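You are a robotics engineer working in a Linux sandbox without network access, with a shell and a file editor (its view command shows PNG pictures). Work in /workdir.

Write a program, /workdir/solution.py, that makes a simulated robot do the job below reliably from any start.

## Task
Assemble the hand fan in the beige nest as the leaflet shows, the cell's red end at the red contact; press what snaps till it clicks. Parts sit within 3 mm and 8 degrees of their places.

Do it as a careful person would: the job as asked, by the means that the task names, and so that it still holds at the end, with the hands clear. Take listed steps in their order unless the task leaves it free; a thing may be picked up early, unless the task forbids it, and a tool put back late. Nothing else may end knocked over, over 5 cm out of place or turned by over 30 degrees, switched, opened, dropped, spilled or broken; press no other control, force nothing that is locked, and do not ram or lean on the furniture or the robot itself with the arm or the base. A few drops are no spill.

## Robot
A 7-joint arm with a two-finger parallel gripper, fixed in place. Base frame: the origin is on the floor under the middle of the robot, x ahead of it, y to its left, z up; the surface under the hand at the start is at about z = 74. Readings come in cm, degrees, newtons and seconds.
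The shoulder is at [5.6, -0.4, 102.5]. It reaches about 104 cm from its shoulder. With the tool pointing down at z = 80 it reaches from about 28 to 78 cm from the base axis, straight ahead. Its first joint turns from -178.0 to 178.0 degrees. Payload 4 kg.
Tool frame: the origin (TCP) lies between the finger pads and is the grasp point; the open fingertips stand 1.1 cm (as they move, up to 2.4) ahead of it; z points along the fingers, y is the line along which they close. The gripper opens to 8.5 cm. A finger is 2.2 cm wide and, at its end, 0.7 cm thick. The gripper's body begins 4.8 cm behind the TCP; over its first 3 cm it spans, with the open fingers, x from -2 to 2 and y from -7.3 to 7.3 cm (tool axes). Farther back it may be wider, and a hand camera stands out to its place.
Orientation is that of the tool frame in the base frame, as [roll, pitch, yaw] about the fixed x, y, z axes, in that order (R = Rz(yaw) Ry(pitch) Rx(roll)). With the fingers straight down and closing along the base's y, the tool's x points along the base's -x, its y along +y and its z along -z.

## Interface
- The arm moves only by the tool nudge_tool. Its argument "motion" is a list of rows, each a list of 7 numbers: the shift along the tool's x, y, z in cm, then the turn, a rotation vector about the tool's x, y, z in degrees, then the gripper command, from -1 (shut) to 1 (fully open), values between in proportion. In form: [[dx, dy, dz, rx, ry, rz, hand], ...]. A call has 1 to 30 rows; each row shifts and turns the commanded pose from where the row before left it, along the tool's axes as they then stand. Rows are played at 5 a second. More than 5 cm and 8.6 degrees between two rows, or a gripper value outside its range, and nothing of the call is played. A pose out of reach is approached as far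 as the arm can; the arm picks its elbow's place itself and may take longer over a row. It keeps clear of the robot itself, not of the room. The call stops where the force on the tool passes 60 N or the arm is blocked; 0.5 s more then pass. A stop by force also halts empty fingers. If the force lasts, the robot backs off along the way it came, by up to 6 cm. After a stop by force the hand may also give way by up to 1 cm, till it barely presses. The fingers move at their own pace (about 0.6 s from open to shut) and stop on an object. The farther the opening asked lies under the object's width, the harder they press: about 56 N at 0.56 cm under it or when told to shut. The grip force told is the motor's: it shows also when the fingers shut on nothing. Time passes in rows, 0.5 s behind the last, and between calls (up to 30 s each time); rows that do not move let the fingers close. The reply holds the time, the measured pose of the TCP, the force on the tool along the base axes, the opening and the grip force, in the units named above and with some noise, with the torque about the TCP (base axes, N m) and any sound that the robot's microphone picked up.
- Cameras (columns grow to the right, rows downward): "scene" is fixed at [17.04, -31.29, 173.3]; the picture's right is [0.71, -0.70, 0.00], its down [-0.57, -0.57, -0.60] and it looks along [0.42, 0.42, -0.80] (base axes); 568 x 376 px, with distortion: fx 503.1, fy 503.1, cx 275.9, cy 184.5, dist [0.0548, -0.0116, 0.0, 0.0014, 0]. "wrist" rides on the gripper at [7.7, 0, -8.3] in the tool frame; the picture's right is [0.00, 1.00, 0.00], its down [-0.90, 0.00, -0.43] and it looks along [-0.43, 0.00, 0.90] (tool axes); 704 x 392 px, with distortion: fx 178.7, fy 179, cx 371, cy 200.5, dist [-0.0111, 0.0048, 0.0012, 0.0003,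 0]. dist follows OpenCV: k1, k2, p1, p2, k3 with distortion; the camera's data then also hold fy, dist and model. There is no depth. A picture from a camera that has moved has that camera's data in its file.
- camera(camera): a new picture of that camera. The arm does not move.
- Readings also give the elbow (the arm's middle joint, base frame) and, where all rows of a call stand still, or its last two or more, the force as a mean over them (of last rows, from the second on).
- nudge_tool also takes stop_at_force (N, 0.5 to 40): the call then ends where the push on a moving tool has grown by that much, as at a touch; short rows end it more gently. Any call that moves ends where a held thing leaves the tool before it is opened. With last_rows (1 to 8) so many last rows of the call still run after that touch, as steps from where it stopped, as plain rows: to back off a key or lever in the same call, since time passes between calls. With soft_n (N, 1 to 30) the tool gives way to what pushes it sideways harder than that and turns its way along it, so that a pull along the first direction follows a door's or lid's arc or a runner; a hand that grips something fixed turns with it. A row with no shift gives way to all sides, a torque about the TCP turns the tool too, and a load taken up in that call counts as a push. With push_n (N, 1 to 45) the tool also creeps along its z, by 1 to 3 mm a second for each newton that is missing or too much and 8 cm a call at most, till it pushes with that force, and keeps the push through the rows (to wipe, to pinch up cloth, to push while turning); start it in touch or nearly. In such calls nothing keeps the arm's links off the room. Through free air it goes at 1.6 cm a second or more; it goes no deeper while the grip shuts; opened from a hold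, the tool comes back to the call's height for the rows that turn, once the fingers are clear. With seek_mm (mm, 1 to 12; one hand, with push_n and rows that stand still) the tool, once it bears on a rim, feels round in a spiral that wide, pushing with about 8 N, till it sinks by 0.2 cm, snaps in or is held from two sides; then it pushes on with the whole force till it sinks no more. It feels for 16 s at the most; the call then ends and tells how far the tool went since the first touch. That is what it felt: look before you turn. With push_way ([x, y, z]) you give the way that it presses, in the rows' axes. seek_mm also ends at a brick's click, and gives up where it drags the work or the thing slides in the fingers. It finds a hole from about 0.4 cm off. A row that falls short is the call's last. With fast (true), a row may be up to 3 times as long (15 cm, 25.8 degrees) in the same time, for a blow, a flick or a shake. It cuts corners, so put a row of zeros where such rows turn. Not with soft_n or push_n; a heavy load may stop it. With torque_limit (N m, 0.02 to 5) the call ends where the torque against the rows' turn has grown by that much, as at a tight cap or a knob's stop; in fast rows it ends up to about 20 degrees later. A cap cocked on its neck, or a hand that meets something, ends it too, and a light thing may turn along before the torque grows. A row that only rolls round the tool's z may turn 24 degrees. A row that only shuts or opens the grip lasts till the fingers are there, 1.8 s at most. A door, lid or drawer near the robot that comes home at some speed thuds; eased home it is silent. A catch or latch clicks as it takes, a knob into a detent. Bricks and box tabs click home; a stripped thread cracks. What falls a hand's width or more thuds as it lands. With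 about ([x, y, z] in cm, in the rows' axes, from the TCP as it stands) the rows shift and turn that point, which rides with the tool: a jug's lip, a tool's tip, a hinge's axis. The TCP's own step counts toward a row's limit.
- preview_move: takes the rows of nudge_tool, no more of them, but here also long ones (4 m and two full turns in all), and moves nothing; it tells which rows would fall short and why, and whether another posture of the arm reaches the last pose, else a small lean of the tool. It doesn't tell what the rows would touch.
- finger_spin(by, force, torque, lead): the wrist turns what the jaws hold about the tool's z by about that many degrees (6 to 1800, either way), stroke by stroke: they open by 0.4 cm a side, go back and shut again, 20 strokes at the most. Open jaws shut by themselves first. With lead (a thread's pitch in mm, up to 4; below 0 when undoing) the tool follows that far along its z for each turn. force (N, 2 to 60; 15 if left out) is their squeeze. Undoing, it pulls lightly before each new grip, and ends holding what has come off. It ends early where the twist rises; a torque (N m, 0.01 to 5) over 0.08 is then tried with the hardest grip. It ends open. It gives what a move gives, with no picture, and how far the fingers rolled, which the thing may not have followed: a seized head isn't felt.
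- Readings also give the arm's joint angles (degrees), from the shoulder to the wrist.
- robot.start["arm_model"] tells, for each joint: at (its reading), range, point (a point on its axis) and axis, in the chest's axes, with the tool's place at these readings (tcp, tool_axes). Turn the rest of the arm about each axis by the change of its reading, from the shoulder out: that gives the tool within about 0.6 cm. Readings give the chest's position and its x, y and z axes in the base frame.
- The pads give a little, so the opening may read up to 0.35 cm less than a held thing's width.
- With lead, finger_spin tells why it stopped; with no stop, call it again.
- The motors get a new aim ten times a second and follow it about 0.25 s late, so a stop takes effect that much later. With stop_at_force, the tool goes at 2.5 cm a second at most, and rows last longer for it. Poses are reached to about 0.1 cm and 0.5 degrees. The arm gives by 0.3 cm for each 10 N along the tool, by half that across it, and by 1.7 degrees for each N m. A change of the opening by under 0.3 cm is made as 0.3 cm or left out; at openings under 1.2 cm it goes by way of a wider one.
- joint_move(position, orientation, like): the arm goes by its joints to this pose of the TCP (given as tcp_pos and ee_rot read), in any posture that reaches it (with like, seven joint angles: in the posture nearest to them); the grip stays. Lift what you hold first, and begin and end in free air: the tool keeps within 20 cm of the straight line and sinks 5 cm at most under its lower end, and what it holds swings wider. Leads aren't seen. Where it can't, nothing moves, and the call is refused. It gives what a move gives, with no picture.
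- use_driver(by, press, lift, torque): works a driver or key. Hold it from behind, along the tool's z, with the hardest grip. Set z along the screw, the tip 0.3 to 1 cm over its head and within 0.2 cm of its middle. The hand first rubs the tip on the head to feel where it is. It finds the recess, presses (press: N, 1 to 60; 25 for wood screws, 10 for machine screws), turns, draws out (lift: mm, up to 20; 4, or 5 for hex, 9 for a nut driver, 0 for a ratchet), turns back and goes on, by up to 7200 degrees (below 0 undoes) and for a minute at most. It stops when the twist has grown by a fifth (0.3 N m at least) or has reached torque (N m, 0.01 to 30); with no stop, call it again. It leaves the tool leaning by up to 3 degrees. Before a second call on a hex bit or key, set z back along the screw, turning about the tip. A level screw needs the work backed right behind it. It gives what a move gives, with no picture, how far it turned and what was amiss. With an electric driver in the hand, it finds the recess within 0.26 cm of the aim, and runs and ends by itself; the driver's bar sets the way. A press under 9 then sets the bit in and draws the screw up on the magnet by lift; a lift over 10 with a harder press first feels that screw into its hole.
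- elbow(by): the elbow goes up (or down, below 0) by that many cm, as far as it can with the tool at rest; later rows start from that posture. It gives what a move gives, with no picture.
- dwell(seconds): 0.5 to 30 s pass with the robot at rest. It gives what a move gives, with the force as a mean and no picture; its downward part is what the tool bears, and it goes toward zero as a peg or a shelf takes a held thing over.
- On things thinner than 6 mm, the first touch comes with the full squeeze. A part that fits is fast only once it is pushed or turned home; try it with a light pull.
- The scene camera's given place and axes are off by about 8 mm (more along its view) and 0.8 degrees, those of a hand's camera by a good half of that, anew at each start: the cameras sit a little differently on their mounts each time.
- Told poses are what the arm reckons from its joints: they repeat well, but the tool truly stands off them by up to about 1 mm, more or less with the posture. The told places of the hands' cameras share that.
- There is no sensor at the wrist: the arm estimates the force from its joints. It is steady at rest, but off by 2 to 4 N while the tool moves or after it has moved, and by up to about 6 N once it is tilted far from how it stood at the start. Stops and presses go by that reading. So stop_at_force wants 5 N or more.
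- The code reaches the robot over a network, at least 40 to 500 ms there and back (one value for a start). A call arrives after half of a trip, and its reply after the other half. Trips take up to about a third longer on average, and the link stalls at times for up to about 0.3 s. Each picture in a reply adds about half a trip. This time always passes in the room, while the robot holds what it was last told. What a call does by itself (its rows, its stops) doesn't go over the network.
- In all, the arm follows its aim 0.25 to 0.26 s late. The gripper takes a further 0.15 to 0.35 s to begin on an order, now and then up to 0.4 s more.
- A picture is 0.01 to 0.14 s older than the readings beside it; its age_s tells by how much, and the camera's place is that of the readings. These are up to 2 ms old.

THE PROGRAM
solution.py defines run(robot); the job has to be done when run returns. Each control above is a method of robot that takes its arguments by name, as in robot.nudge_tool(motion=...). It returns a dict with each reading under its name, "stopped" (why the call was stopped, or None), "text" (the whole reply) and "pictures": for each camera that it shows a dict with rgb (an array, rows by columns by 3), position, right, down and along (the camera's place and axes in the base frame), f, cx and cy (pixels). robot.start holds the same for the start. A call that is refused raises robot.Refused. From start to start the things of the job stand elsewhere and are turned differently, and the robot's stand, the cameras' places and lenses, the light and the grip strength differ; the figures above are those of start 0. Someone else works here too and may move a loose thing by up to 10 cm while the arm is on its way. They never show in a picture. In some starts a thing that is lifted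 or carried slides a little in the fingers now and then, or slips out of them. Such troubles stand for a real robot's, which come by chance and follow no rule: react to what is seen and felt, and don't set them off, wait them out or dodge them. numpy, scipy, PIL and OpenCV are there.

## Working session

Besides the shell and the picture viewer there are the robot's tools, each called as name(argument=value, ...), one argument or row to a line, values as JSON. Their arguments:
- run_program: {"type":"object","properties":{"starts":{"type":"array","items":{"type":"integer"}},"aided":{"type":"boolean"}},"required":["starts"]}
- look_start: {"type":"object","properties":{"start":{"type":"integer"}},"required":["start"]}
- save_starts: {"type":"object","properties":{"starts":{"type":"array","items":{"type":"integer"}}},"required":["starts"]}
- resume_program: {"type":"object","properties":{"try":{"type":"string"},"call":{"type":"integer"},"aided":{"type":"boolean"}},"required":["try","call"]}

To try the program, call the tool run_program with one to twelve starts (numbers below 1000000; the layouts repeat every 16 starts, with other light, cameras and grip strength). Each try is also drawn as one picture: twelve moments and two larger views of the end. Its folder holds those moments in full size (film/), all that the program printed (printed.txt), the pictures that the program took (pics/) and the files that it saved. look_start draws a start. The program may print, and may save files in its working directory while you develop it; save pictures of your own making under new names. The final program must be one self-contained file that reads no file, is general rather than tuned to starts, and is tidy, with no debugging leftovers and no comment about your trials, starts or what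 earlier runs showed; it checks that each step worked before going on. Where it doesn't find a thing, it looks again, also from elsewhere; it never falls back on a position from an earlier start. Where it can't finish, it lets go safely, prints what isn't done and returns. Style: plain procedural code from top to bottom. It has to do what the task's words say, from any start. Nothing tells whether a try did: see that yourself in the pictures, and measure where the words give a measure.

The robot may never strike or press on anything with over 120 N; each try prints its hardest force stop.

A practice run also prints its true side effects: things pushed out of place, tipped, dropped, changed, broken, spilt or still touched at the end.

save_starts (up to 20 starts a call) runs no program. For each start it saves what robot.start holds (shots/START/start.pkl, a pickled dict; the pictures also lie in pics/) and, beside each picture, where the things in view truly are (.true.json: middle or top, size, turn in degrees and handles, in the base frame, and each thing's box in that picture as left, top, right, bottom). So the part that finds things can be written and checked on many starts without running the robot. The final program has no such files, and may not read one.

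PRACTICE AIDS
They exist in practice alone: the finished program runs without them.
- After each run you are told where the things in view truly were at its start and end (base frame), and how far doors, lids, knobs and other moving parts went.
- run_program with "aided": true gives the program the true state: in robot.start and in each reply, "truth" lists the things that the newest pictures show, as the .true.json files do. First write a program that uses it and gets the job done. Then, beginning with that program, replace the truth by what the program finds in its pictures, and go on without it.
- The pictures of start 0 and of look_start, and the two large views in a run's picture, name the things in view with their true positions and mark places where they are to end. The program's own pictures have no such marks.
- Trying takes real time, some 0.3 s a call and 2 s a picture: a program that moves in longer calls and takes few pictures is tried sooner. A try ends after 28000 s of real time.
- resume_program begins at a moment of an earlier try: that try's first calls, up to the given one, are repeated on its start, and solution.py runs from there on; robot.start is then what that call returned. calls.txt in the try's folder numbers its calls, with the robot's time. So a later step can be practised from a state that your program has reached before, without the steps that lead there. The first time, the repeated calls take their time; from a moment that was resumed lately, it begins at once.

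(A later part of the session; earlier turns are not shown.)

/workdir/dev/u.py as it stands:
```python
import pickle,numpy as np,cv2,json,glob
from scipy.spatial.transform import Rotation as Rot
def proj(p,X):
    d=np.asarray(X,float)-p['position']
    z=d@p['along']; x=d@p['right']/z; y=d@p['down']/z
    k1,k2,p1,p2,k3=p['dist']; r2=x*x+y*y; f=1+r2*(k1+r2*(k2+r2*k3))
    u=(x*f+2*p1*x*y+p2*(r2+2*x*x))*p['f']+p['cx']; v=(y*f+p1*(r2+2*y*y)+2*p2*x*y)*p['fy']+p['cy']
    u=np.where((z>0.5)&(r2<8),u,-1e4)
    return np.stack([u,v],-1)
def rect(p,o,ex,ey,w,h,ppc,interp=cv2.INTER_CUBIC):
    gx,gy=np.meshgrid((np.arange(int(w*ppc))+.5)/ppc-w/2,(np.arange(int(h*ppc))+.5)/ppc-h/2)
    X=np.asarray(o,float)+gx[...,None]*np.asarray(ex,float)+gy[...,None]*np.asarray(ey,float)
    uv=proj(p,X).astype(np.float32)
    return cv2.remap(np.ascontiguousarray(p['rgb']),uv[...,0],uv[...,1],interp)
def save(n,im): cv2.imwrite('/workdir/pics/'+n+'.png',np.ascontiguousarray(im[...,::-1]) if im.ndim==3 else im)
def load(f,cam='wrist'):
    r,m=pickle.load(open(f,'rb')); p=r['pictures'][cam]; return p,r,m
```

```bash
cd /workdir && cat runs/006_start1/printed.txt | tr -d ',[]'
```

```text
jm 54.98 -0.01 100.05 -180.0 0.2 -90.0 3.5 -0.7 -1.2 0.7 0.5 26.6 1.2 80.2 -0.7 73.2 -89.1
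el 54.98 -0.02 100.03 -180.0 0.2 -90.0 4.7 -0.7 -1.3 0.7 0.5 26.7 1.3 80.2 -0.8 73.2 -89.2
g 55.04 -10.09 89.99 -179.9 -0.2 -90.0 6.5 -2.0 -1.3 1.7 -9.8 33.5 2.9 88.3 -1.7 58.0 -76.9
zero 55.06 -10.0 90.02 -179.9 -0.3 -90.0 7.7 -1.9 -1.3 1.6 -9.7 33.5 3.0 88.4 -1.6 58.0 -77.0
zero 55.05 -10.0 90.01 -179.9 -0.3 -90.0 8.8 -2.0 -1.2 1.5 -9.7 33.5 3.0 88.4 -1.6 58.0 -77.0
55 -10 90 54.97 -10.0 89.97 179.9 0.2 -89.9 10.0 0.5 -1.2 1.8 -10.1 33.7 2.7 88.1 -2.0 58.4 -76.5
55 -10 90 54.97 -9.99 89.99 179.9 0.1 -89.9 11.1 0.2 -0.7 1.8 -10.0 33.6 2.8 88.2 -1.9 58.3 -76.6
55 -10 90 55.05 -10.02 90.05 179.9 0.1 -89.9 12.2 -0.9 -1.0 0.9 -10.0 33.7 2.8 88.0 -1.9 58.5 -76.6
55 -10 90 55.06 -9.97 90.05 -179.9 -0.3 -90.3 13.3 -2.0 -0.7 0.9 -9.5 33.5 3.1 88.4 -1.7 58.0 -77.3
55 -10 90 54.96 -9.98 89.97 -179.8 0.2 -89.8 14.4 -1.2 0.1 0.8 -10.1 33.5 2.7 88.6 -2.0 57.9 -76.4
55 0 85 54.99 -0.01 84.89 179.9 -0.5 -90.4 15.9 -2.5 -1.0 0.1 2.4 36.6 3.5 93.9 -2.1 49.6 -88.6
55 0 85 55.03 -0.07 85.02 -179.9 0.2 -89.9 17.0 -1.3 0.4 0.4 1.5 36.4 2.9 94.0 -2.6 49.6 -87.4
55 0 85 55.04 -0.07 85.02 -179.9 0.2 -89.9 18.1 -1.3 0.4 0.5 1.5 36.4 2.9 94.0 -2.6 49.6 -87.4
55 0 85 54.96 0.08 85.02 180.0 -0.3 -89.9 19.1 -0.2 -0.6 0.7 2.2 36.4 3.3 94.0 -2.2 49.7 -88.0
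55 0 85 54.94 -0.03 85.05 179.6 0.3 -89.9 20.2 -1.6 -0.1 0.6 1.4 36.6 2.9 93.6 -2.7 50.3 -87.3
50 0 80 50.06 0.04 79.93 -179.8 -0.3 -90.4 21.9 -0.7 -0.3 -1.3 2.0 36.8 2.7 106.7 -2.3 36.3 -88.3
50 0 80 49.94 0.02 80.02 -179.7 0.2 -89.9 23.0 -1.2 0.5 -1.0 1.1 36.6 2.1 107.0 -2.5 36.2 -87.3
50 0 80 50.11 0.02 79.99 179.7 -0.2 -89.8 24.2 -1.0 0.1 -1.0 1.7 37.0 2.5 106.0 -2.2 37.3 -87.7
50 0 80 49.99 -0.07 79.97 179.8 0.3 -89.9 25.2 0.5 -0.4 0.2 0.9 36.9 2.0 106.4 -2.6 37.0 -87.0
50 0 80 50.01 0.04 79.99 -179.8 -0.3 -90.4 26.3 -2.1 -0.1 0.5 2.0 36.7 2.8 106.8 -2.3 36.4 -88.2
0 1 50.02 0.03 80.0 -179.8 -0.3 -90.4 27.3 -2.0 -0.3 0.5 1.9 36.7 2.8 106.8 -2.3 36.4 -88.2
0 1 49.98 -0.09 79.97 -179.8 -0.3 -90.4 28.5 -1.6 0.6 0.9 1.8 36.7 2.7 106.8 -2.3 36.3 -88.1
0 1 49.99 -0.07 79.98 -179.8 -0.3 -90.4 29.6 -1.5 0.7 0.9 1.8 36.7 2.7 106.8 -2.3 36.3 -88.1
0 1 49.99 -0.07 79.98 -179.8 -0.3 -90.4 30.7 -1.6 0.5 0.9 1.8 36.7 2.7 106.8 -2.3 36.3 -88.1
0 1 49.98 -0.07 79.98 -179.8 -0.3 -90.4 31.9 -1.5 0.5 0.9 1.8 36.7 2.7 106.8 -2.3 36.3 -88.1
0 1 49.93 -0.18 79.97 -179.8 -0.3 -90.4 33.0 -2.0 0.8 1.5 1.7 36.7 2.7 106.9 -2.3 36.3 -88.0
0 1 49.94 -0.17 79.98 -179.8 -0.3 -90.4 34.1 -1.9 0.8 1.4 1.7 36.7 2.7 106.9 -2.3 36.3 -88.0
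0 1 49.94 -0.17 79.98 -179.8 -0.3 -90.4 35.3 -1.9 0.8 1.3 1.7 36.7 2.7 106.9 -2.3 36.3 -88.0
0 -1 49.94 -0.17 79.98 -179.8 -0.3 -90.4 36.4 -1.9 0.8 1.5 1.7 36.7 2.7 106.9 -2.3 36.3 -88.0
0 -1 49.94 -0.17 79.98 -179.8 -0.3 -90.4 37.4 -1.9 0.8 1.4 1.7 36.7 2.7 106.9 -2.3 36.3 -88.0
0 -1 49.94 -0.17 79.98 -179.8 -0.3 -90.4 38.5 -2.0 0.8 1.3 1.7 36.7 2.7 106.9 -2.3 36.3 -88.0
0 -1 49.99 -0.04 80.02 -179.8 -0.3 -90.4 39.6 -2.1 -0.1 1.3 1.9 36.7 2.8 106.8 -2.3 36.3 -88.1
0 -1 49.98 -0.05 80.01 -179.8 -0.3 -90.4 40.8 -2.0 0.0 1.4 1.8 36.7 2.8 106.8 -2.3 36.3 -88.1
0 -1 49.98 -0.05 80.01 -179.8 -0.3 -90.4 41.9 -2.0 -0.1 1.3 1.8 36.7 2.8 106.8 -2.3 36.3 -88.1
0 -1 49.98 -0.05 80.01 -179.8 -0.3 -90.4 42.9 -2.1 0.0 1.4 1.8 36.7 2.8 106.8 -2.3 36.3 -88.1
0 -1 50.0 0.04 79.97 -179.8 -0.3 -90.4 44.0 -1.3 0.2 1.3 2.0 36.7 2.8 106.8 -2.3 36.4 -88.2
1 1 50.0 0.03 79.97 -179.8 -0.3 -90.4 45.1 -1.3 0.2 1.2 2.0 36.7 2.8 106.8 -2.3 36.4 -88.2
1 1 49.89 0.06 79.97 -179.8 -0.3 -90.4 46.2 -0.9 -0.3 0.8 2.0 36.6 2.8 107.0 -2.4 36.2 -88.2
1 1 49.9 0.06 79.97 -179.8 -0.3 -90.4 47.2 -0.8 -0.3 0.7 2.0 36.6 2.8 107.0 -2.4 36.3 -88.2
1 1 49.9 0.06 79.97 -179.8 -0.3 -90.4 48.4 -0.9 -0.3 0.8 2.0 36.6 2.8 107.0 -2.4 36.3 -88.2
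1 1 49.8 0.08 79.98 -179.8 -0.3 -90.4 49.5 -0.6 -1.2 1.1 2.0 36.5 2.8 107.2 -2.4 36.1 -88.3
1 1 49.81 0.08 79.99 -179.8 -0.3 -90.4 50.5 -0.5 -1.2 1.0 2.0 36.5 2.8 107.2 -2.4 36.1 -88.3
1 1 49.79 -0.03 79.98 -179.8 -0.3 -90.4 51.6 -0.9 -1.0 1.0 1.9 36.5 2.8 107.2 -2.4 36.1 -88.1
1 1 49.67 0.01 80.0 -179.8 -0.3 -90.4 52.8 0.3 -1.0 1.0 1.9 36.4 2.8 107.4 -2.4 36.0 -88.2
1 -1 49.77 0.0 80.0 -179.8 -0.3 -90.4 53.9 -0.3 -0.7 0.2 1.9 36.5 2.8 107.2 -2.4 36.2 -88.1
1 -1 49.74 0.01 80.02 -179.8 -0.3 -90.4 55.0 -0.8 -0.6 0.5 1.9 36.4 2.8 107.3 -2.4 36.1 -88.1
1 -1 49.85 -0.01 80.02 -179.8 -0.3 -90.4 56.1 -1.3 -0.6 1.1 1.9 36.5 2.8 107.1 -2.4 36.3 -88.1
1 -1 49.85 -0.01 80.01 -179.8 -0.3 -90.4 57.4 -1.4 -0.5 1.0 1.9 36.5 2.8 107.1 -2.4 36.2 -88.1
1 -1 49.85 -0.01 80.01 -179.8 -0.3 -90.4 58.4 -1.5 -0.5 1.1 1.9 36.5 2.8 107.1 -2.4 36.2 -88.1
1 -1 50.0 0.07 80.05 -179.8 -0.3 -90.4 59.5 -2.1 0.0 0.5 2.0 36.6 2.8 106.8 -2.4 36.4 -88.2
1 -1 49.92 0.02 80.03 -179.8 -0.3 -90.4 60.6 -1.5 -0.5 0.8 2.0 36.6 2.8 107.0 -2.4 36.3 -88.1
1 -1 50.03 0.0 80.03 -179.7 -0.3 -90.3 61.7 -1.2 -0.7 0.1 2.0 36.6 2.8 106.8 -2.4 36.4 -88.1
2 1 50.01 -0.01 80.0 -179.8 -0.3 -90.4 62.8 -2.1 -0.7 -0.4 2.0 36.7 2.8 106.8 -2.4 36.4 -88.1
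2 1 50.01 -0.01 79.92 -179.8 -0.3 -90.4 63.9 -1.9 -0.1 0.5 2.0 36.8 2.8 106.8 -2.4 36.3 -88.1
2 1 50.01 -0.01 79.93 -179.8 -0.3 -90.4 65.0 -1.9 -0.2 0.7 2.0 36.8 2.8 106.8 -2.4 36.3 -88.1
2 1 50.01 -0.0 79.93 -179.8 -0.3 -90.4 66.2 -1.9 -0.2 0.6 2.0 36.8 2.8 106.8 -2.4 36.3 -88.1
2 1 50.01 -0.0 79.93 -179.8 -0.3 -90.4 67.3 -1.9 -0.1 0.5 2.0 36.8 2.8 106.8 -2.4 36.3 -88.1
2 1 50.0 -0.01 79.82 -179.8 -0.3 -90.4 68.4 -0.9 0.0 1.6 2.0 36.9 2.8 106.8 -2.4 36.1 -88.1
2 1 50.01 -0.01 79.83 -179.8 -0.3 -90.4 69.5 -0.9 0.0 1.5 2.0 36.9 2.8 106.8 -2.4 36.1 -88.1
2 1 50.01 -0.01 79.83 -179.8 -0.3 -90.4 70.6 -0.9 0.0 1.6 2.0 36.9 2.8 106.8 -2.4 36.1 -88.1
2 -1 50.01 -0.01 79.83 -179.8 -0.3 -90.4 71.8 -0.9 0.0 1.6 2.0 36.9 2.8 106.8 -2.4 36.1 -88.1
2 -1 50.01 -0.01 79.83 -179.8 -0.3 -90.4 72.8 -0.9 0.0 1.5 2.0 36.9 2.8 106.8 -2.4 36.1 -88.1
2 -1 50.01 -0.01 79.83 -179.8 -0.3 -90.4 73.9 -0.9 -0.1 1.6 2.0 36.9 2.8 106.8 -2.4 36.1 -88.1
2 -1 50.0 0.01 79.93 -179.8 -0.3 -90.4 75.0 -1.5 0.1 0.9 2.0 36.8 2.9 106.8 -2.4 36.3 -88.1
2 -1 50.0 0.01 79.92 -179.8 -0.3 -90.4 76.1 -1.7 0.0 0.8 2.0 36.8 2.9 106.8 -2.4 36.3 -88.1
2 -1 50.0 0.01 79.92 -179.8 -0.3 -90.4 77.2 -1.6 0.1 0.8 2.0 36.8 2.9 106.8 -2.4 36.3 -88.1
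2 -1 50.0 0.01 79.92 -179.8 -0.3 -90.4 78.3 -1.6 0.1 0.9 2.0 36.8 2.9 106.8 -2.4 36.3 -88.1
2 -1 50.02 0.01 80.04 -179.8 -0.3 -90.4 79.4 -1.3 0.2 0.1 2.0 36.6 2.9 106.8 -2.4 36.4 -88.1
-45 55.04 -0.01 89.98 179.8 0.1 -44.6 83.2 -3.4 -1.0 -1.3 -5.7 33.1 -8.8 89.8 5.7 57.7 -49.4
0 54.92 0.02 90.0 -180.0 -0.1 -0.3 85.3 -2.3 -0.7 0.9 -12.5 34.1 -19.7 90.1 12.8 57.9 -11.1
60 55.06 0.03 89.94 179.7 -0.1 60.1 87.8 0.2 -1.8 0.8 -22.0 37.6 -36.0 89.7 24.4 60.4 39.7
120 54.93 0.03 90.07 -179.9 -0.2 120.0 90.4 0.4 -0.2 0.5 -29.8 43.1 -51.7 88.9 35.8 65.9 90.5
160 55.06 -0.02 90.0 179.9 -0.1 160.2 92.4 -0.5 -0.9 1.3 -33.3 47.3 -60.6 88.8 42.9 69.7 125.4
60 55.03 0.03 90.04 179.9 -0.1 59.7 95.9 -2.3 -0.5 0.2 -22.5 37.9 -36.9 89.4 24.9 61.0 38.9
-90 55.04 -0.03 89.96 180.0 0.0 -90.2 100.6 -0.5 -0.7 1.2 1.7 32.5 2.9 90.4 -1.8 57.1 -88.5
70 -40 85 68.64 -36.1 85.46 -179.9 -0.2 -90.0 105.2 -1.2 1.5 1.4 -30.0 78.5 4.5 1.1 -4.4 100.2 -59.9
40 -40 85 40.0 -40.07 85.05 -179.7 -0.1 -90.0 108.3 1.2 0.3 -1.7 -47.9 40.1 3.3 86.3 -2.9 53.4 -37.8
40 40 85 39.64 40.0 85.03 179.6 0.0 -89.6 113.1 -0.9 -2.1 1.9 50.0 40.1 0.6 86.4 -0.9 53.7 -138.6
76 50 85 61.93 45.92 85.07 -179.9 0.2 -89.8 116.5 -1.1 -1.7 1.6 39.3 78.9 3.5 1.1 -3.6 99.8 -129.1
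55 0 85 54.81 0.04 84.93 -179.9 0.2 -90.3 120.3 -0.2 1.8 0.0 1.0 36.3 1.9 94.4 -1.7 49.3 -88.7
el 54.84 0.11 84.92 180.0 0.0 -90.3 121.5 -0.5 1.7 -0.5 1.3 36.4 2.1 94.2 -1.5 49.4 -88.9
```

```bash
cd /workdir
cat > dev/base.py <<'E'
import time, pickle
import numpy as np, cv2
from scipy.spatial.transform import Rotation as Rot
S = {}
def meas():
    r = S['r']
    return np.array(r['tcp_pos'], float), Rot.from_euler('xyz', r['ee_rot'], degrees=True).as_matrix()
def ori(o):
    """o=(yaw, lean_x, lean_y): fingers lean toward +x,+y by these degrees"""
    return Rot.from_rotvec([o[2], -o[1], 0], degrees=True).as_matrix() @ Rot.from_euler('xyz', [180, 0, o[0]], degrees=True).as_matrix()
def wrap(a): return (a + 180) % 360 - 180
def azim(p): return np.degrees(np.arctan2(p[1], p[0] - 5.6))
def goto(p, o, g=None, step=4.5, **kw):
    if g is not None: S['g'] = g
    p = np.array(p, float); o = np.array(o, float)
    o[0] = azim(p) + wrap(o[0] - azim(p))
    p0, o0 = S['p'], S['o']
    n = max(1, int(np.ceil(max(np.linalg.norm(p - p0) / step, np.linalg.norm(o - o0) / 7.8))))
    rows = []
    for i in range(n):
        Ra, Rb = ori(o0 + (o - o0) * i / n), ori(o0 + (o - o0) * (i + 1) / n)
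        rows.append([float(v) for v in (*(Ra.T @ (p - p0) / n), *Rot.from_matrix(Ra.T @ Rb).as_rotvec(degrees=True), S['g'])])
    rows += [[0,0,0,0,0,0,S['g']]]*2
    for i in range(0, len(rows), 30):
        S['r'] = S['robot'].nudge_tool(motion=rows[i:i + 30], **kw)
    S['p'], S['o'] = p, o
    if S['r']['stopped'] or np.linalg.norm(meas()[0]-p)>0.4: print('OFF',p,o,S['r']['text'])
    return S['r']
def snap(name, cam='wrist'):
    r = S['robot'].camera(camera=cam)
    pickle.dump((r, S['r']), open(name + '.pkl', 'wb'))
    return r
def begin(robot):
    r=robot.start
    S.update(robot=robot, r=r, g=1.0)
    S['p']=np.array(r['tcp_pos']); S['o']=np.array([180.0*np.sign(r['joint angles'][6]),0,0])
def truth(name):
    return [t for t in S['robot'].start['truth'] if t['name']==name][0]
def view(name,c,yaw,lean,dist,off=0.0,g=1):
    """camera at dist from c; lean>0 leans the fingers toward tool -x; off: angle of the target from tool z toward the fingers"""
    y=np.radians(yaw); o=[yaw,-lean*np.cos(y),-lean*np.sin(y)]
    R=ori(o); a=np.radians(off)
    p=np.array(c)-R@(np.array([7.7,0,-8.3])+dist*np.array([-np.sin(a),0,np.cos(a)]))
    up=max(S['p'][2],p[2],81)
    if abs(up-S['p'][2])>0.5: goto([*S['p'][:2],up],S['o'],g)
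    goto([*p[:2],up],o,g)
    if up>p[2]: goto(p,o,g)
    snap(name)
E
cat > dev/e1.py <<'E'
def run(robot):
    begin(robot)
    goto([50,0,95],[0,0,0])
    for n,tag in (('fan housing','hou'),('small rotor','rot'),('fan motor','mot'),('front grille','gri'),('centre cap','cap'),('red contact','red'),('black contact','blk'),('circuit board','brd'),('charging port','prt'),('battery cell','cel'),('long cover','cov'),('speed knob','knb'),('power key','key')):
        t=truth(n); c=np.array(t['centre']); yw=t['yaw']; u=np.array([np.cos(np.radians(yw)),np.sin(np.radians(yw)),0])
        cs={'hou':[-9,-4,1,7],'cov':[-4,4]}.get(tag,[0])
        for j,s in enumerate(cs):
            for k in range(4):
                cc=c+u*s
                view(f'{tag}{j}_{k}',cc,yw+90*k,0,12.5+(1.5 if tag=='hou' else 0),0 if tag not in('rot','gri','hou') else 8)
                view(f'{tag}{j}_{k+4}',cc,yw+90*k,20,13.5+(1.5 if tag=='hou' else 0),33)
        S['r']=robot.elbow(by=20)
E
python3 - <<'E'
import json,numpy as np
for s in range(16):
    T={}
    for c in('scene','wrist'):
        for t in json.load(open(f'/workdir/shots/{s}/pics/000_{c}.true.json'))['things']: T[t['name']]=t
    print(s,[(n[-6:],round(float(np.hypot(t['centre'][0]-5.6,t['centre'][1])))) for n,t in T.items() if np.hypot(t['centre'][0]-5.6,t['centre'][1])>68 and n!='leaflet'], min(np.hypot(t['centre'][0]-5.6,t['centre'][1]) for t in T.values()).round())
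import pickle,cv2
ims=[]
for s in range(16):
    d=pickle.load(open(f'/workdir/shots/{s}/start.pkl','rb'))['pictures']
    ims.append(d['wrist']['rgb'][60:330,120:620,::-1])
cv2.imwrite(f'/workdir/pics/t.png',np.vstack([np.hstack(ims[i*4:i*4+4]) for i in range(4)]))
E
```

```text
0 [('ontact', 72), ('g port', 69), (' rotor', 73), ('grille', 91), (' cover', 76), ('d knob', 73)] 35.0
1 [(' board', 74), ('y cell', 74), (' motor', 69), ('grille', 82)] 41.0
2 [(' board', 74), ('grille', 85), ('er key', 70)] 51.0
3 [('ousing', 69), ('grille', 86)] 43.0
4 [('y cell', 77), (' motor', 72), ('grille', 88)] 38.0
5 [('ousing', 73), ('ontact', 69), ('g port', 78), ('grille', 90), ('re cap', 72)] 40.0
6 [('y cell', 68), ('grille', 84)] 36.0
7 [(' board', 86), ('ontact', 74), (' cover', 69)] 35.0
8 [('ousing', 68), ('ontact', 70), ('ontact', 72), ('y cell', 70), (' rotor', 88), ('grille', 87), ('er key', 81)] 36.0
9 [(' board', 77), (' motor', 70), ('grille', 92)] 37.0
10 [(' board', 73), ('y cell', 68), ('grille', 84), ('d knob', 69)] 40.0
11 [('ousing', 69), ('ontact', 69), (' motor', 80), (' rotor', 76), ('grille', 95), ('d knob', 73), ('er key', 68)] 40.0
12 [('g port', 79), ('grille', 77)] 37.0
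13 [(' board', 77), ('ontact', 72), ('g port', 74), ('grille', 79), ('re cap', 71), ('er key', 68)] 41.0
14 [(' board', 68), ('ontact', 69), ('grille', 86)] 42.0
15 [(' motor', 85), ('grille', 72), (' cover', 73)] 38.0
```

View /workdir/pics/t.png

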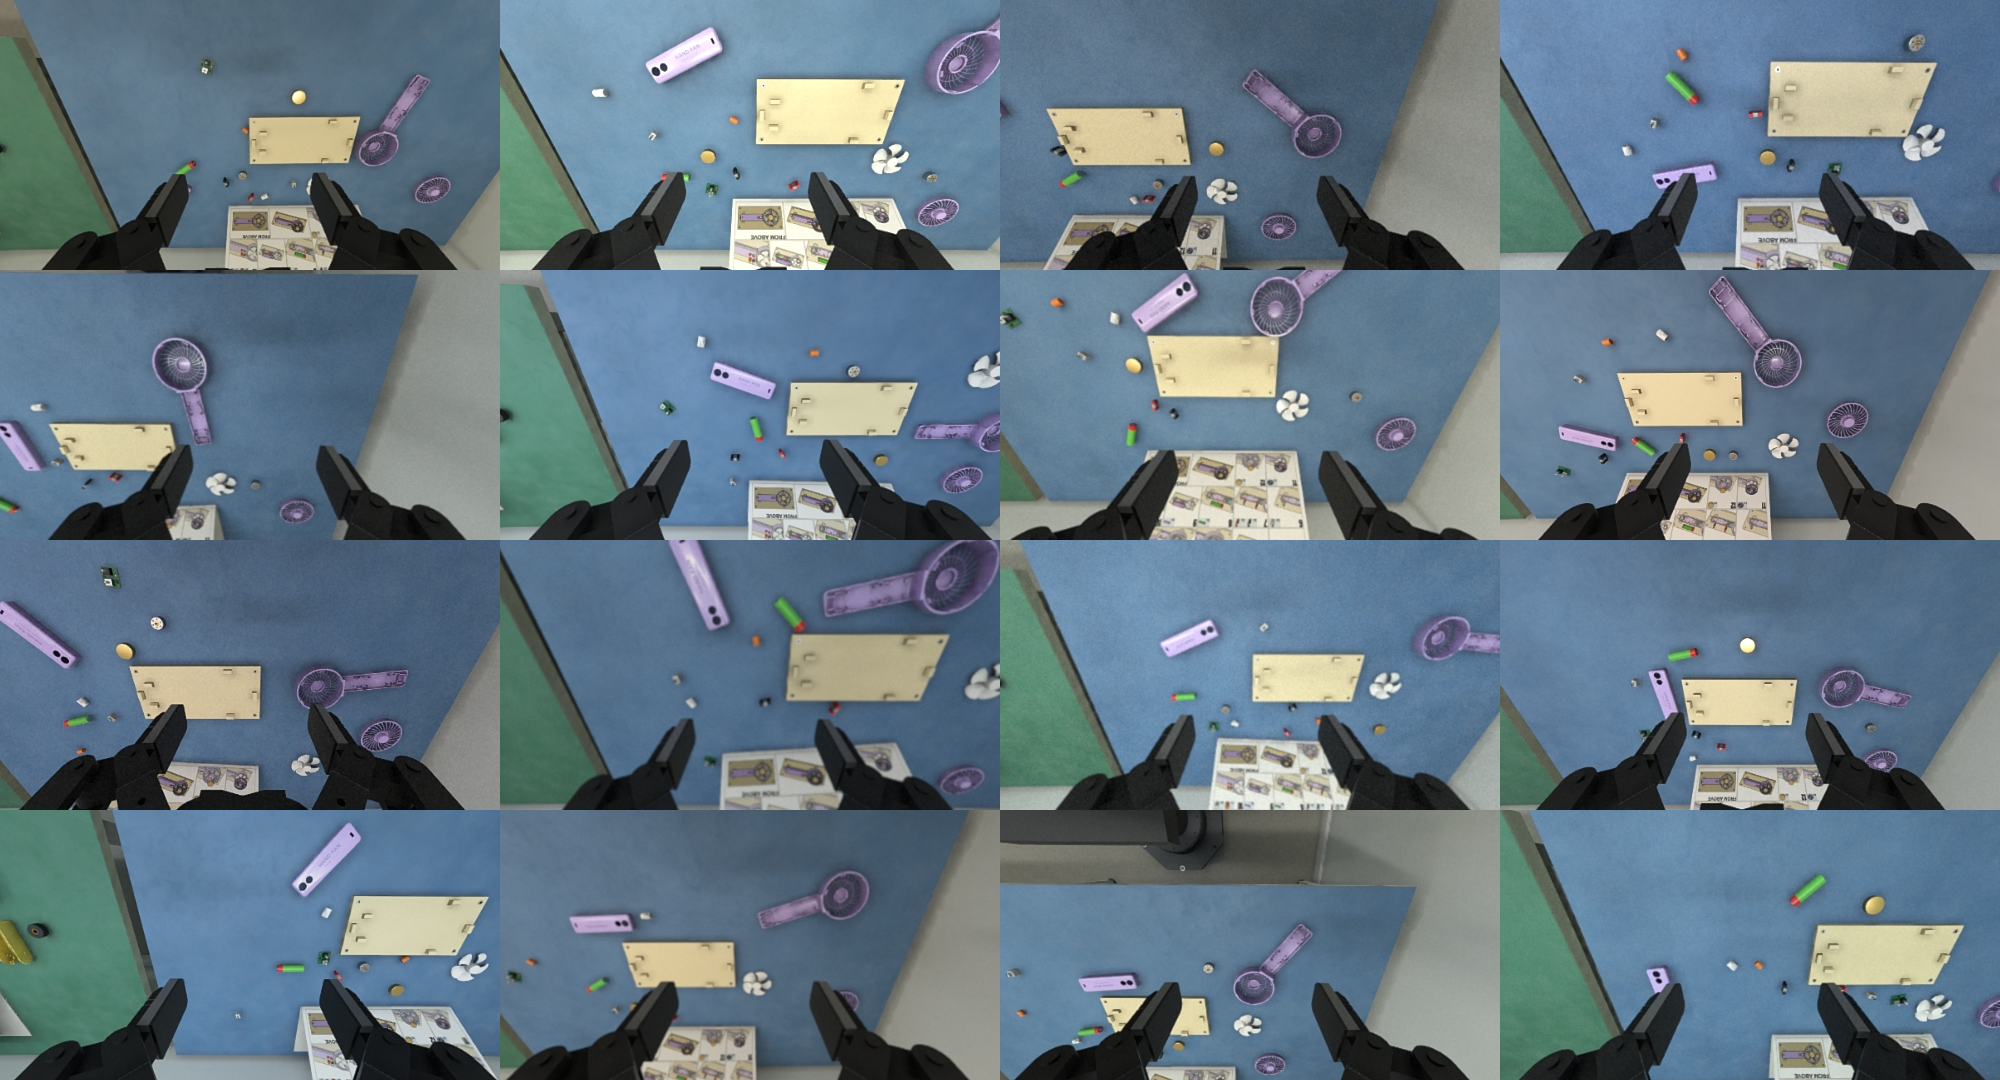

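```bash
cd /workdir && python3 - <<'E'
s=open('dev/base.py').read()
s=s.replace("    up=max(S['p'][2],p[2],81)\n","""    cam=p+R@np.array([7.7,0,-8.3]); w=p-31*R[:,2]
    if np.linalg.norm(w-[5.6,0,102.5])>72 or np.hypot(w[0]-5.6,w[1])<22 or (-32<p[1]<32 and max(p[0]+2,cam[0]-2)>73): return
    up=max(S['p'][2],p[2],81)
""")
open('dev/base.py','w').write(s)
s=open('dev/e1.py').read()
s=s.replace("    for n,tag in","""    nc=np.array([55,4 if truth('front grille')['centre'][0]>65 else -8,75])
    for k in range(4):
        view(f'nest{k}',nc,-135+90*k,0,22,12)
        view(f'nest{k+4}',nc,-135+90*k,15,22,30)
    for j,dy in enumerate((-10,10)):
      for k in range(4):
        view(f'nest{j}_{k}',nc+[0,dy,0],-90+90*k,0,14,15)
    for n,tag in""")
open('dev/e1.py','w').write(s)
E
cat dev/base.py dev/e1.py > solution.py
```

```text
(no output)
```

run_program(
  starts=[7,6],
  aided=true,
)

```text
start 7: the program ran to its end; ended at 762 s after 463 calls; force stops 5, the hardest at 88 N; side effects: none; picture: runs/007_start7/film.png
truly, at the start (base frame, cm): fan housing middle [39.7, 8.2, 75.5], turned -140.0 degrees; circuit board middle [76.6, -49.1, 74.9], turned -116.0 degrees; red contact middle [64.5, -11.1, 74.9], turned -99.0 degrees; black contact middle [71.2, -34.7, 74.9], turned 89.0 degrees; battery cell middle [67.1, -22.2, 74.9], turned 43.0 degrees; charging port middle [48.3, -32.0, 75.0], turned 138.0 degrees; fan motor middle [70.2, 2.1, 75.2], turned -103.0 degrees; small rotor middle [67.6, 15.8, 74.8], turned -117.0 degrees; front grille middle [59.3, 31.2, 75.0], turned -104.0 degrees; centre cap middle [70.1, -4.6, 74.6], turned 108.0 degrees; long cover middle [64.3, -35.9, 74.8], turned -107.0 degrees; speed knob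 middle [39.3, -11.2, 74.7], turned -130.0 degrees; power key middle [40.6, -23.1, 74.6], turned 99.0 degrees
truly, at the end (base frame, cm): fan housing middle [36.2, 9.6, 75.5], turned -120.0 degrees; circuit board middle [76.6, -49.1, 74.9], turned -116.0 degrees; red contact middle [64.5, -11.1, 74.9], turned -99.0 degrees; black contact middle [71.2, -34.7, 74.9], turned 89.0 degrees; battery cell middle [67.1, -22.2, 74.9], turned 43.0 degrees; charging port middle [48.3, -32.0, 75.0], turned 138.0 degrees; fan motor middle [70.0, 1.8, 75.2], turned -103.0 degrees; front grille middle [59.3, 31.2, 75.0], turned -104.0 degrees; centre cap middle [70.1, -4.6, 74.6], turned 108.0 degrees; long cover middle [64.3, -35.9, 74.8], turned -107.0 degrees; speed knob middle [37.7, -12.4, 74.7], turned -89.0 degrees; power key middle [40.6, -23.1, 74.6], turned 99.0 degrees
3.8, 23.2]
elbow: [4.2, 1.71, 144.49]
joints allow a turn about the tool's z of: [200.0, -150.0]
chest position: [-0.01, -0.02, 102.49]
chest axes: [[1.0, 0.0, 0.0], [0.0, 1.0, 0.0], [0.0, 0.0, 1.0]]
stops so far: 5, the hardest at 88 N
OFF [ 32.99479978 -24.30454538  78.8       ] [9. 0. 0.] time_s: 755.0
tcp_pos: [21.17, 7.63, 95.92]
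ee_rot: [-151.7, 16.2, -14.4]
contact_force: [-2.6, 0.5, 0.4]
mean force: [-2.34, 0.69, 0.17]
ft_torque: [-0.07, -0.29, -0.41]
gripper_width: 8.52
grip_force: 0.0
joint angles: [-55.2, -1.2, -29.7, 136.6, -27.3, 68.4, 22.8]
elbow: [4.81, 0.6, 144.48]
joints allow a turn about the tool's z of: [190.0, -150.0]
chest position: [-0.01, -0.02, 102.49]
chest axes: [[1.0, 0.0, 0.0], [0.0, 1.0, 0.0], [0.0, 0.0, 1.0]]
stops so far: 5, the hardest at 88 N
OFF [ 32.99479978 -24.30454538  81.        ] [9. 0. 0.] time_s: 756.6
tcp_pos: [21.38, 6.5, 97.74]
ee_rot: [-151.7, 16.2, -14.4]
contact_force: [-1.9, 2.6, -0.1]
mean force: [-1.94, 2.48, 0.21]
ft_torque: [-0.15, -0.13, -0.23]
gripper_width: 8.52
grip_force: 0.1
joint angles: [-56.5, -2.9, -27.7, 133.4, -25.8, 73.8, 23.4]
elbow: [4.2, 1.69, 144.5]
joints allow a turn about the tool's z of: [200.0, -150.0]
chest position: [-0.01, -0.02, 102.49]
chest axes: [[1.0, 0.0, 0.0], [0.0, 1.0, 0.0], [0.0, 0.0, 1.0]]
stops so far: 5, the hardest at 88 N
OFF [ 41.29847247 -22.98937283  81.        ] [  9.         -19.75376681  -3.1286893 ] time_s: 758.3
tcp_pos: [29.26, 4.52, 95.49]
ee_rot: [-146.5, 33.4, -3.0]
contact_force: [-2.7, 2.4, 1.2]
mean force: [-1.92, 2.29, 1.77]
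ft_torque: [-0.32, -0.36, -0.43]
gripper_width: 8.52
grip_force: 0.1
joint angles: [-44.4, 29.9, -33.8, 112.1, -14.2, 77.9, 3.3]
elbow: [20.32, -14.92, 139.11]
joints allow a turn about the tool's z of: [200.0, -280.0]
chest position: [-0.01, -0.02, 102.49]
chest axes: [[1.0, 0.0, 0.0], [0.0, 1.0, 0.0], [0.0, 0.0, 1.0]]
stops so far: 5, the hardest at 88 N
OFF [ 41.29847247 -22.98937283  77.55860916] [  9.         -19.75376681  -3.1286893 ] time_s: 759.6
tcp_pos: [28.83, 6.37, 92.58]
ee_rot: [-146.5, 33.4, -3.0]
contact_force: [-2.3, 2.6, 2.0]
mean force: [-2.05, 2.82, 1.41]
ft_torque: [-0.36, -0.18, -0.39]
gripper_width: 8.52
grip_force: 0.0
joint angles: [-41.7, 32.6, -33.5, 115.8, -14.7, 70.9, 3.1]
elbow: [22.32, -15.39, 138.08]
joints allow a turn about the tool's z of: [250.0, -280.0]
chest position: [-0.01, -0.02, 102.49]
chest axes: [[1.0, 0.0, 0.0], [0.0, 1.0, 0.0], [0.0, 0.0, 1.0]]
stops so far: 5, the hardest at 88 N

start 6: the program ran to its end; ended at 795 s after 529 calls; force stops 0; side effects: none; picture: runs/007_start6/film.png
truly, at the start (base frame, cm): fan housing middle [37.7, 24.4, 75.5], turned 128.0 degrees; circuit board middle [44.0, -36.0, 74.9], turned 112.0 degrees; red contact middle [62.9, -9.6, 74.9], turned 88.0 degrees; black contact middle [65.3, -5.3, 74.9], turned 113.0 degrees; battery cell middle [71.5, -17.9, 74.9], turned -21.0 degrees; charging port middle [51.1, -23.0, 75.0], turned -38.0 degrees; fan motor middle [60.4, 39.5, 75.2], turned 38.0 degrees; small rotor middle [63.1, 24.7, 74.8], turned 43.0 degrees; front grille middle [71.0, 52.9, 75.0], turned -19.0 degrees; centre cap middle [53.3, -12.5, 74.6], turned -85.0 degrees; long cover middle [41.3, -3.1, 74.8], turned -60.0 degrees; speed knob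 middle [43.7, -13.8, 74.7], turned -25.0 degrees; power key middle [41.0, -24.4, 74.6], turned 107.0 degrees; leaflet middle [86.7, 6.0, 87.3], turned -90.0 degrees
truly, at the end (base frame, cm): fan housing middle [37.7, 24.4, 75.5], turned 128.0 degrees; circuit board middle [44.0, -36.0, 74.9], turned 112.0 degrees; red contact middle [62.9, -9.6, 74.9], turned 88.0 degrees; battery cell middle [71.5, -17.9, 74.9], turned -21.0 degrees; charging port middle [51.1, -23.0, 75.0], turned -38.0 degrees; fan motor middle [60.4, 39.5, 75.2], turned 38.0 degrees; small rotor middle [63.1, 24.7, 74.8], turned 43.0 degrees; long cover middle [41.3, -3.1, 74.8], turned -60.0 degrees; speed knob middle [43.7, -13.8, 74.7], turned -25.0 degrees; power key middle [41.0, -24.4, 74.6], turned 107.0 degrees
.46, 82.03]
ee_rot: [179.3, 0.1, 19.9]
contact_force: [1.4, -1.2, 1.9]
mean force: [1.45, -1.23, 1.55]
ft_torque: [0.26, 0.09, 0.08]
gripper_width: 8.53
grip_force: 0.0
joint angles: [-47.7, 31.1, -6.1, 113.8, 6.3, 34.9, 57.1]
elbow: [20.2, -16.41, 138.59]
joints allow a turn about the tool's z of: [300.0, -170.0]
chest position: [0.02, 0.0, 102.5]
chest axes: [[1.0, 0.0, 0.0], [0.0, 1.0, 0.0], [0.0, 0.0, 1.0]]
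OFF [ 33.63645338 -26.65126213  78.8       ] [17.  0.  0.] time_s: 789.5
tcp_pos: [35.08, -27.51, 79.78]
ee_rot: [179.4, 0.2, 19.8]
contact_force: [1.3, 0.1, 2.4]
mean force: [1.23, 0.12, 1.53]
ft_torque: [0.1, 0.08, 0.02]
gripper_width: 8.53
grip_force: 0.0
joint angles: [-47.3, 33.9, -5.6, 114.6, 6.8, 31.3, 56.7]
elbow: [21.52, -17.59, 137.4]
joints allow a turn about the tool's z of: [300.0, -170.0]
chest position: [0.02, 0.0, 102.5]
chest axes: [[1.0, 0.0, 0.0], [0.0, 1.0, 0.0], [0.0, 0.0, 1.0]]
OFF [ 33.63645338 -26.65126213  81.        ] [17.  0.  0.] time_s: 791.0
tcp_pos: [35.1, -27.54, 82.02]
ee_rot: [179.3, 0.1, 19.8]
contact_force: [-0.7, 0.1, 1.4]
mean force: [-0.72, 0.18, 1.28]
ft_torque: [0.02, -0.18, -0.04]
gripper_width: 8.53
grip_force: 0.1
joint angles: [-47.8, 31.2, -6.2, 113.6, 6.3, 35.0, 57.1]
elbow: [20.2, -16.4, 138.5]
joints allow a turn about the tool's z of: [300.0, -170.0]
chest position: [0.02, 0.0, 102.5]
chest axes: [[1.0, 0.0, 0.0], [0.0, 1.0, 0.0], [0.0, 0.0, 1.0]]
OFF [ 41.67627866 -24.19324087  81.        ] [ 17.         -19.12609512  -5.84743409] time_s: 792.6
tcp_pos: [43.0, -24.65, 82.02]
ee_rot: [179.6, 20.2, 19.6]
contact_force: [-1.8, -0.9, -0.5]
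mean force: [-0.32, -0.23, 0.24]
ft_torque: [0.02, -0.26, -0.01]
gripper_width: 8.53
grip_force: 0.0
joint angles: [-22.4, 43.4, 2.8, 91.0, 14.1, 60.8, 35.8]
elbow: [32.59, -11.5, 133.01]
joints allow a turn about the tool's z of: [280.0, -180.0]
chest position: [0.02, 0.0, 102.5]
chest axes: [[1.0, 0.0, 0.0], [0.0, 1.0, 0.0], [0.0, 0.0, 1.0]]
OFF [ 41.67627866 -24.19324087  77.55860916] [ 17.         -19.12609512  -5.84743409] time_s: 793.8
tcp_pos: [42.97, -24.65, 78.56]
ee_rot: [179.6, 20.2, 19.6]
contact_force: [1.2, -1.1, 1.5]
mean force: [1.31, -0.95, 0.92]
ft_torque: [0.16, 0.0, -0.03]
gripper_width: 8.53
grip_force: 0.0
joint angles: [-22.2, 46.8, 3.1, 92.1, 14.4, 56.4, 34.6]
elbow: [34.21, -12.1, 131.3]
joints allow a turn about the tool's z of: [270.0, -180.0]
chest position: [0.02, 0.0, 102.5]
chest axes: [[1.0, 0.0, 0.0], [0.0, 1.0, 0.0], [0.0, 0.0, 1.0]]
```

```bash
cd /workdir; ls runs; ls runs/00[78]*/*.pkl | wc -l
```

```text
002_start1
003_start1
004_start1
005_start1
006_start1
007_start6
007_start7
252
```

```bash
cd /workdir && for s in 6 7; do grep -m1 -A16 OFF runs/007_start$s/printed.txt | cut -c1-250; grep -m3 -A2 OFF runs/007_start$s/printed.txt | cut -c1-150; done; ls runs/007_start7/*.pkl | xargs -n1 basename | tr '\n' ' '
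```

```text
OFF [35.91142197 26.68927548 79.3613317 ] [128.          12.31322951 -15.76021507] time_s: 180.2
tcp_pos: [35.67, 26.46, 79.59]
ee_rot: [-180.0, 20.0, 128.3]
contact_force: [0.5, 0.8, 0.2]
mean force: [0.63, 0.57, 0.27]
ft_torque: [-0.19, 0.04, 0.05]
gripper_width: 8.53
grip_force: 0.2
joint angles: [50.4, 38.2, -8.3, 111.4, 36.1, 43.5, 41.7]
elbow: [23.0, 19.7, 135.62]
joints allow a turn about the tool's z of: [310.0, -160.0]
chest position: [0.02, 0.0, 102.5]
chest axes: [[1.0, 0.0, 0.0], [0.0, 1.0, 0.0], [0.0, 0.0, 1.0]]
OFF [35.91142197 26.68927548 81.06375296] [128.          12.31322951 -15.76021507] time_s: 181.6
tcp_pos: [35.71, 26.47, 81.36]
ee_rot: [-180.0, 20.0, 128.3]
contact_force: [2.2, 0.1, -0.6]
OFF [35.91142197 26.68927548 79.3613317 ] [128.          12.31322951 -15.76021507] time_s: 180.2
tcp_pos: [35.67, 26.46, 79.59]
ee_rot: [-180.0, 20.0, 128.3]
--
OFF [35.91142197 26.68927548 81.06375296] [128.          12.31322951 -15.76021507] time_s: 181.6
tcp_pos: [35.71, 26.47, 81.36]
ee_rot: [-180.0, 20.0, 128.3]
--
OFF [38.25725508 23.68674603 79.3613317 ] [-52.         -12.31322951  15.76021507] time_s: 202.4
tcp_pos: [38.07, 23.5, 79.69]
ee_rot: [-179.9, 19.9, -51.1]
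OFF [42.63099772  3.15124911 81.06375296] [130.  -0.   0.] time_s: 218.0
tcp_pos: [41.21, 5.99, 81.3]
ee_rot: [-173.4, 7.4, 85.1]
contact_force: [0.2, 1.6, 1.8]
ft_torque: [-0.14, -0.07, -0.01]
gripper_width: 8.52
grip_force: 0.0
joint angles: [-25.8, 93.8, -110.4, 112.0, -101.8, -117.4, 175.3]
elbow: [43.19, -19.58, 100.29]
out of reach, approached as far as the arm can: row 7 (row 7: joint 6, 7 at its end (1 is at the shoulder); short by 0.6 cm and 7.0 degrees)
joints allow a turn about the tool's z of: [360.0, 0.0]
chest position: [0.01, -0.0, 102.49]
chest axes: [[1.0, 0.0, 0.0], [0.0, 1.0, 0.0], [0.0, 0.0, 1.0]]
OFF [37.70936013  9.01662839 81.06375296] [130.          12.85575219 -15.32088886] time_s: 220.0
tcp_pos: [41.86, 13.55, 80.35]
ee_rot: [-172.4, 27.2, 87.6]
contact_force: [0.9, 1.6, 2.5]
OFF [42.63099772  3.15124911 81.06375296] [130.  -0.   0.] time_s: 218.0
tcp_pos: [41.21, 5.99, 81.3]
ee_rot: [-173.4, 7.4, 85.1]
--
OFF [37.70936013  9.01662839 81.06375296] [130.          12.85575219 -15.32088886] time_s: 220.0
tcp_pos: [41.86, 13.55, 80.35]
ee_rot: [-172.4, 27.2, 87.6]
--
OFF [37.70936013  9.01662839 79.3613317 ] [130.          12.85575219 -15.32088886] time_s: 221.3
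tcp_pos: [41.63, 13.35, 78.68]
ee_rot: [-172.4, 27.2, 87.6]
blk0_3.pkl blk0_4.pkl blk0_5.pkl cap0_2.pkl cap0_3.pkl cap0_4.pkl cap0_5.pkl cap0_6.pkl cel0_0.pkl cel0_3.pkl cel0_4.pkl cel0_5.pkl cel0_6.pkl cov0_0.pkl cov0_1.pkl cov0_2.pkl cov0_4.pkl cov0_6.pkl cov0_7.pkl cov1_0.pkl cov1_1.pkl cov1_6.pkl cov1_7.pkl gri0_0.pkl gri0_1.pkl gri0_2.pkl gri0_3.pkl gri0_4.pkl gri0_5.pkl gri0_6.pkl gri0_7.pkl hou0_0.pkl hou0_1.pkl hou0_2.pkl hou0_3.pkl hou0_4.pkl hou0_5.pkl hou0_6.pkl hou0_7.pkl hou1_0.pkl hou1_1.pkl hou1_2.pkl hou1_3.pkl hou1_4.pkl hou1_5.pkl hou1_6.pkl hou1_7.pkl hou2_0.pkl hou2_1.pkl hou2_2.pkl hou2_3.pkl hou2_4.pkl hou2_5.pkl hou2_6.pkl hou2_7.pkl hou3_0.pkl hou3_1.pkl hou3_2.pkl hou3_3.pkl hou3_5.pkl hou3_6.pkl hou3_7.pkl key0_0.pkl key0_1.pkl key0_2.pkl key0_3.pkl key0_4.pkl key0_5.pkl key0_6.pkl key0_7.pkl knb0_0.pkl knb0_1.pkl knb0_2.pkl knb0_3.pkl knb0_4.pkl knb0_5.pkl knb0_6.pkl knb0_7.pkl mot0_1.pkl mot0_2.pkl mot0_4.pkl mot0_6.pkl mot0_7.pkl nest0.pkl nest0_0.pkl nest0_1.pkl nest0_2.pkl nest0_3.pkl nest1.pkl nest1_0.pkl nest1_1.pkl nest1_2.pkl nest1_3.pkl nest2.pkl nest3.pkl nest4.pkl nest5.pkl nest6.pkl nest7.pkl prt0_0.pkl prt0_1.pkl prt0_2.pkl prt0_3.pkl prt0_4.pkl prt0_5.pkl prt0_6.pkl prt0_7.pkl red0_0.pkl red0_1.pkl red0_2.pkl red0_4.pkl red0_6.pkl red0_7.pkl rot0_0.pkl rot0_1.pkl rot0_2.pkl rot0_4.pkl rot0_7.pkl 
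```

```bash
cd /workdir
cat >> dev/u.py <<'E'
NAMES=dict(hou='fan housing',rot='small rotor',mot='fan motor',gri='front grille',cap='centre cap',red='red contact',blk='black contact',brd='circuit board',prt='charging port',cel='battery cell',cov='long cover',knb='speed knob',key='power key')
def tr(r,tag): return [t for t in r['truth'] if t['name']==NAMES[tag]][0]
def look(p,c,size,n=400,up=None):
    """virtual perspective close-up of point c, size cm wide"""
    c=np.asarray(c,float); d=c-p['position']; d/=np.linalg.norm(d)
    ex=np.cross(d,[0,0,1]) if up is None else np.cross(d,up)
    if np.linalg.norm(ex)<0.3 and up is None: ex=-p['right']-d*(-p['right']@d)
    ex/=np.linalg.norm(ex); ey=np.cross(d,ex)
    return rect(p,c,ex,ey,size,size,n/size+1e-6)
def grid(ims,k):
    while len(ims)%k: ims=ims+[np.zeros_like(ims[0])]
    return np.vstack([np.hstack(ims[i:i+k]) for i in range(0,len(ims),k)])
E
python3 - <<'E'
import sys; sys.path.insert(0,'/workdir/dev')
from u import *
ims=[]
for j in range(4):
  for k in (0,2):
    p,r,m=load(f'/workdir/runs/007_start7/hou{j}_{k}.pkl'); t=tr(r,'hou'); a=np.radians(t['yaw']); ex=np.array([np.cos(a),np.sin(a),0]); ey=np.array([np.sin(a),-np.cos(a),0])
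    ims.append(rect(p,np.array([*t['centre'][:2],74.8])+ex*[-7,-3,2,7][j],ex,ey,12,11 if j<1 else 11,40))
save('t',grid(ims,4))
E
```

```text
(no output)
```

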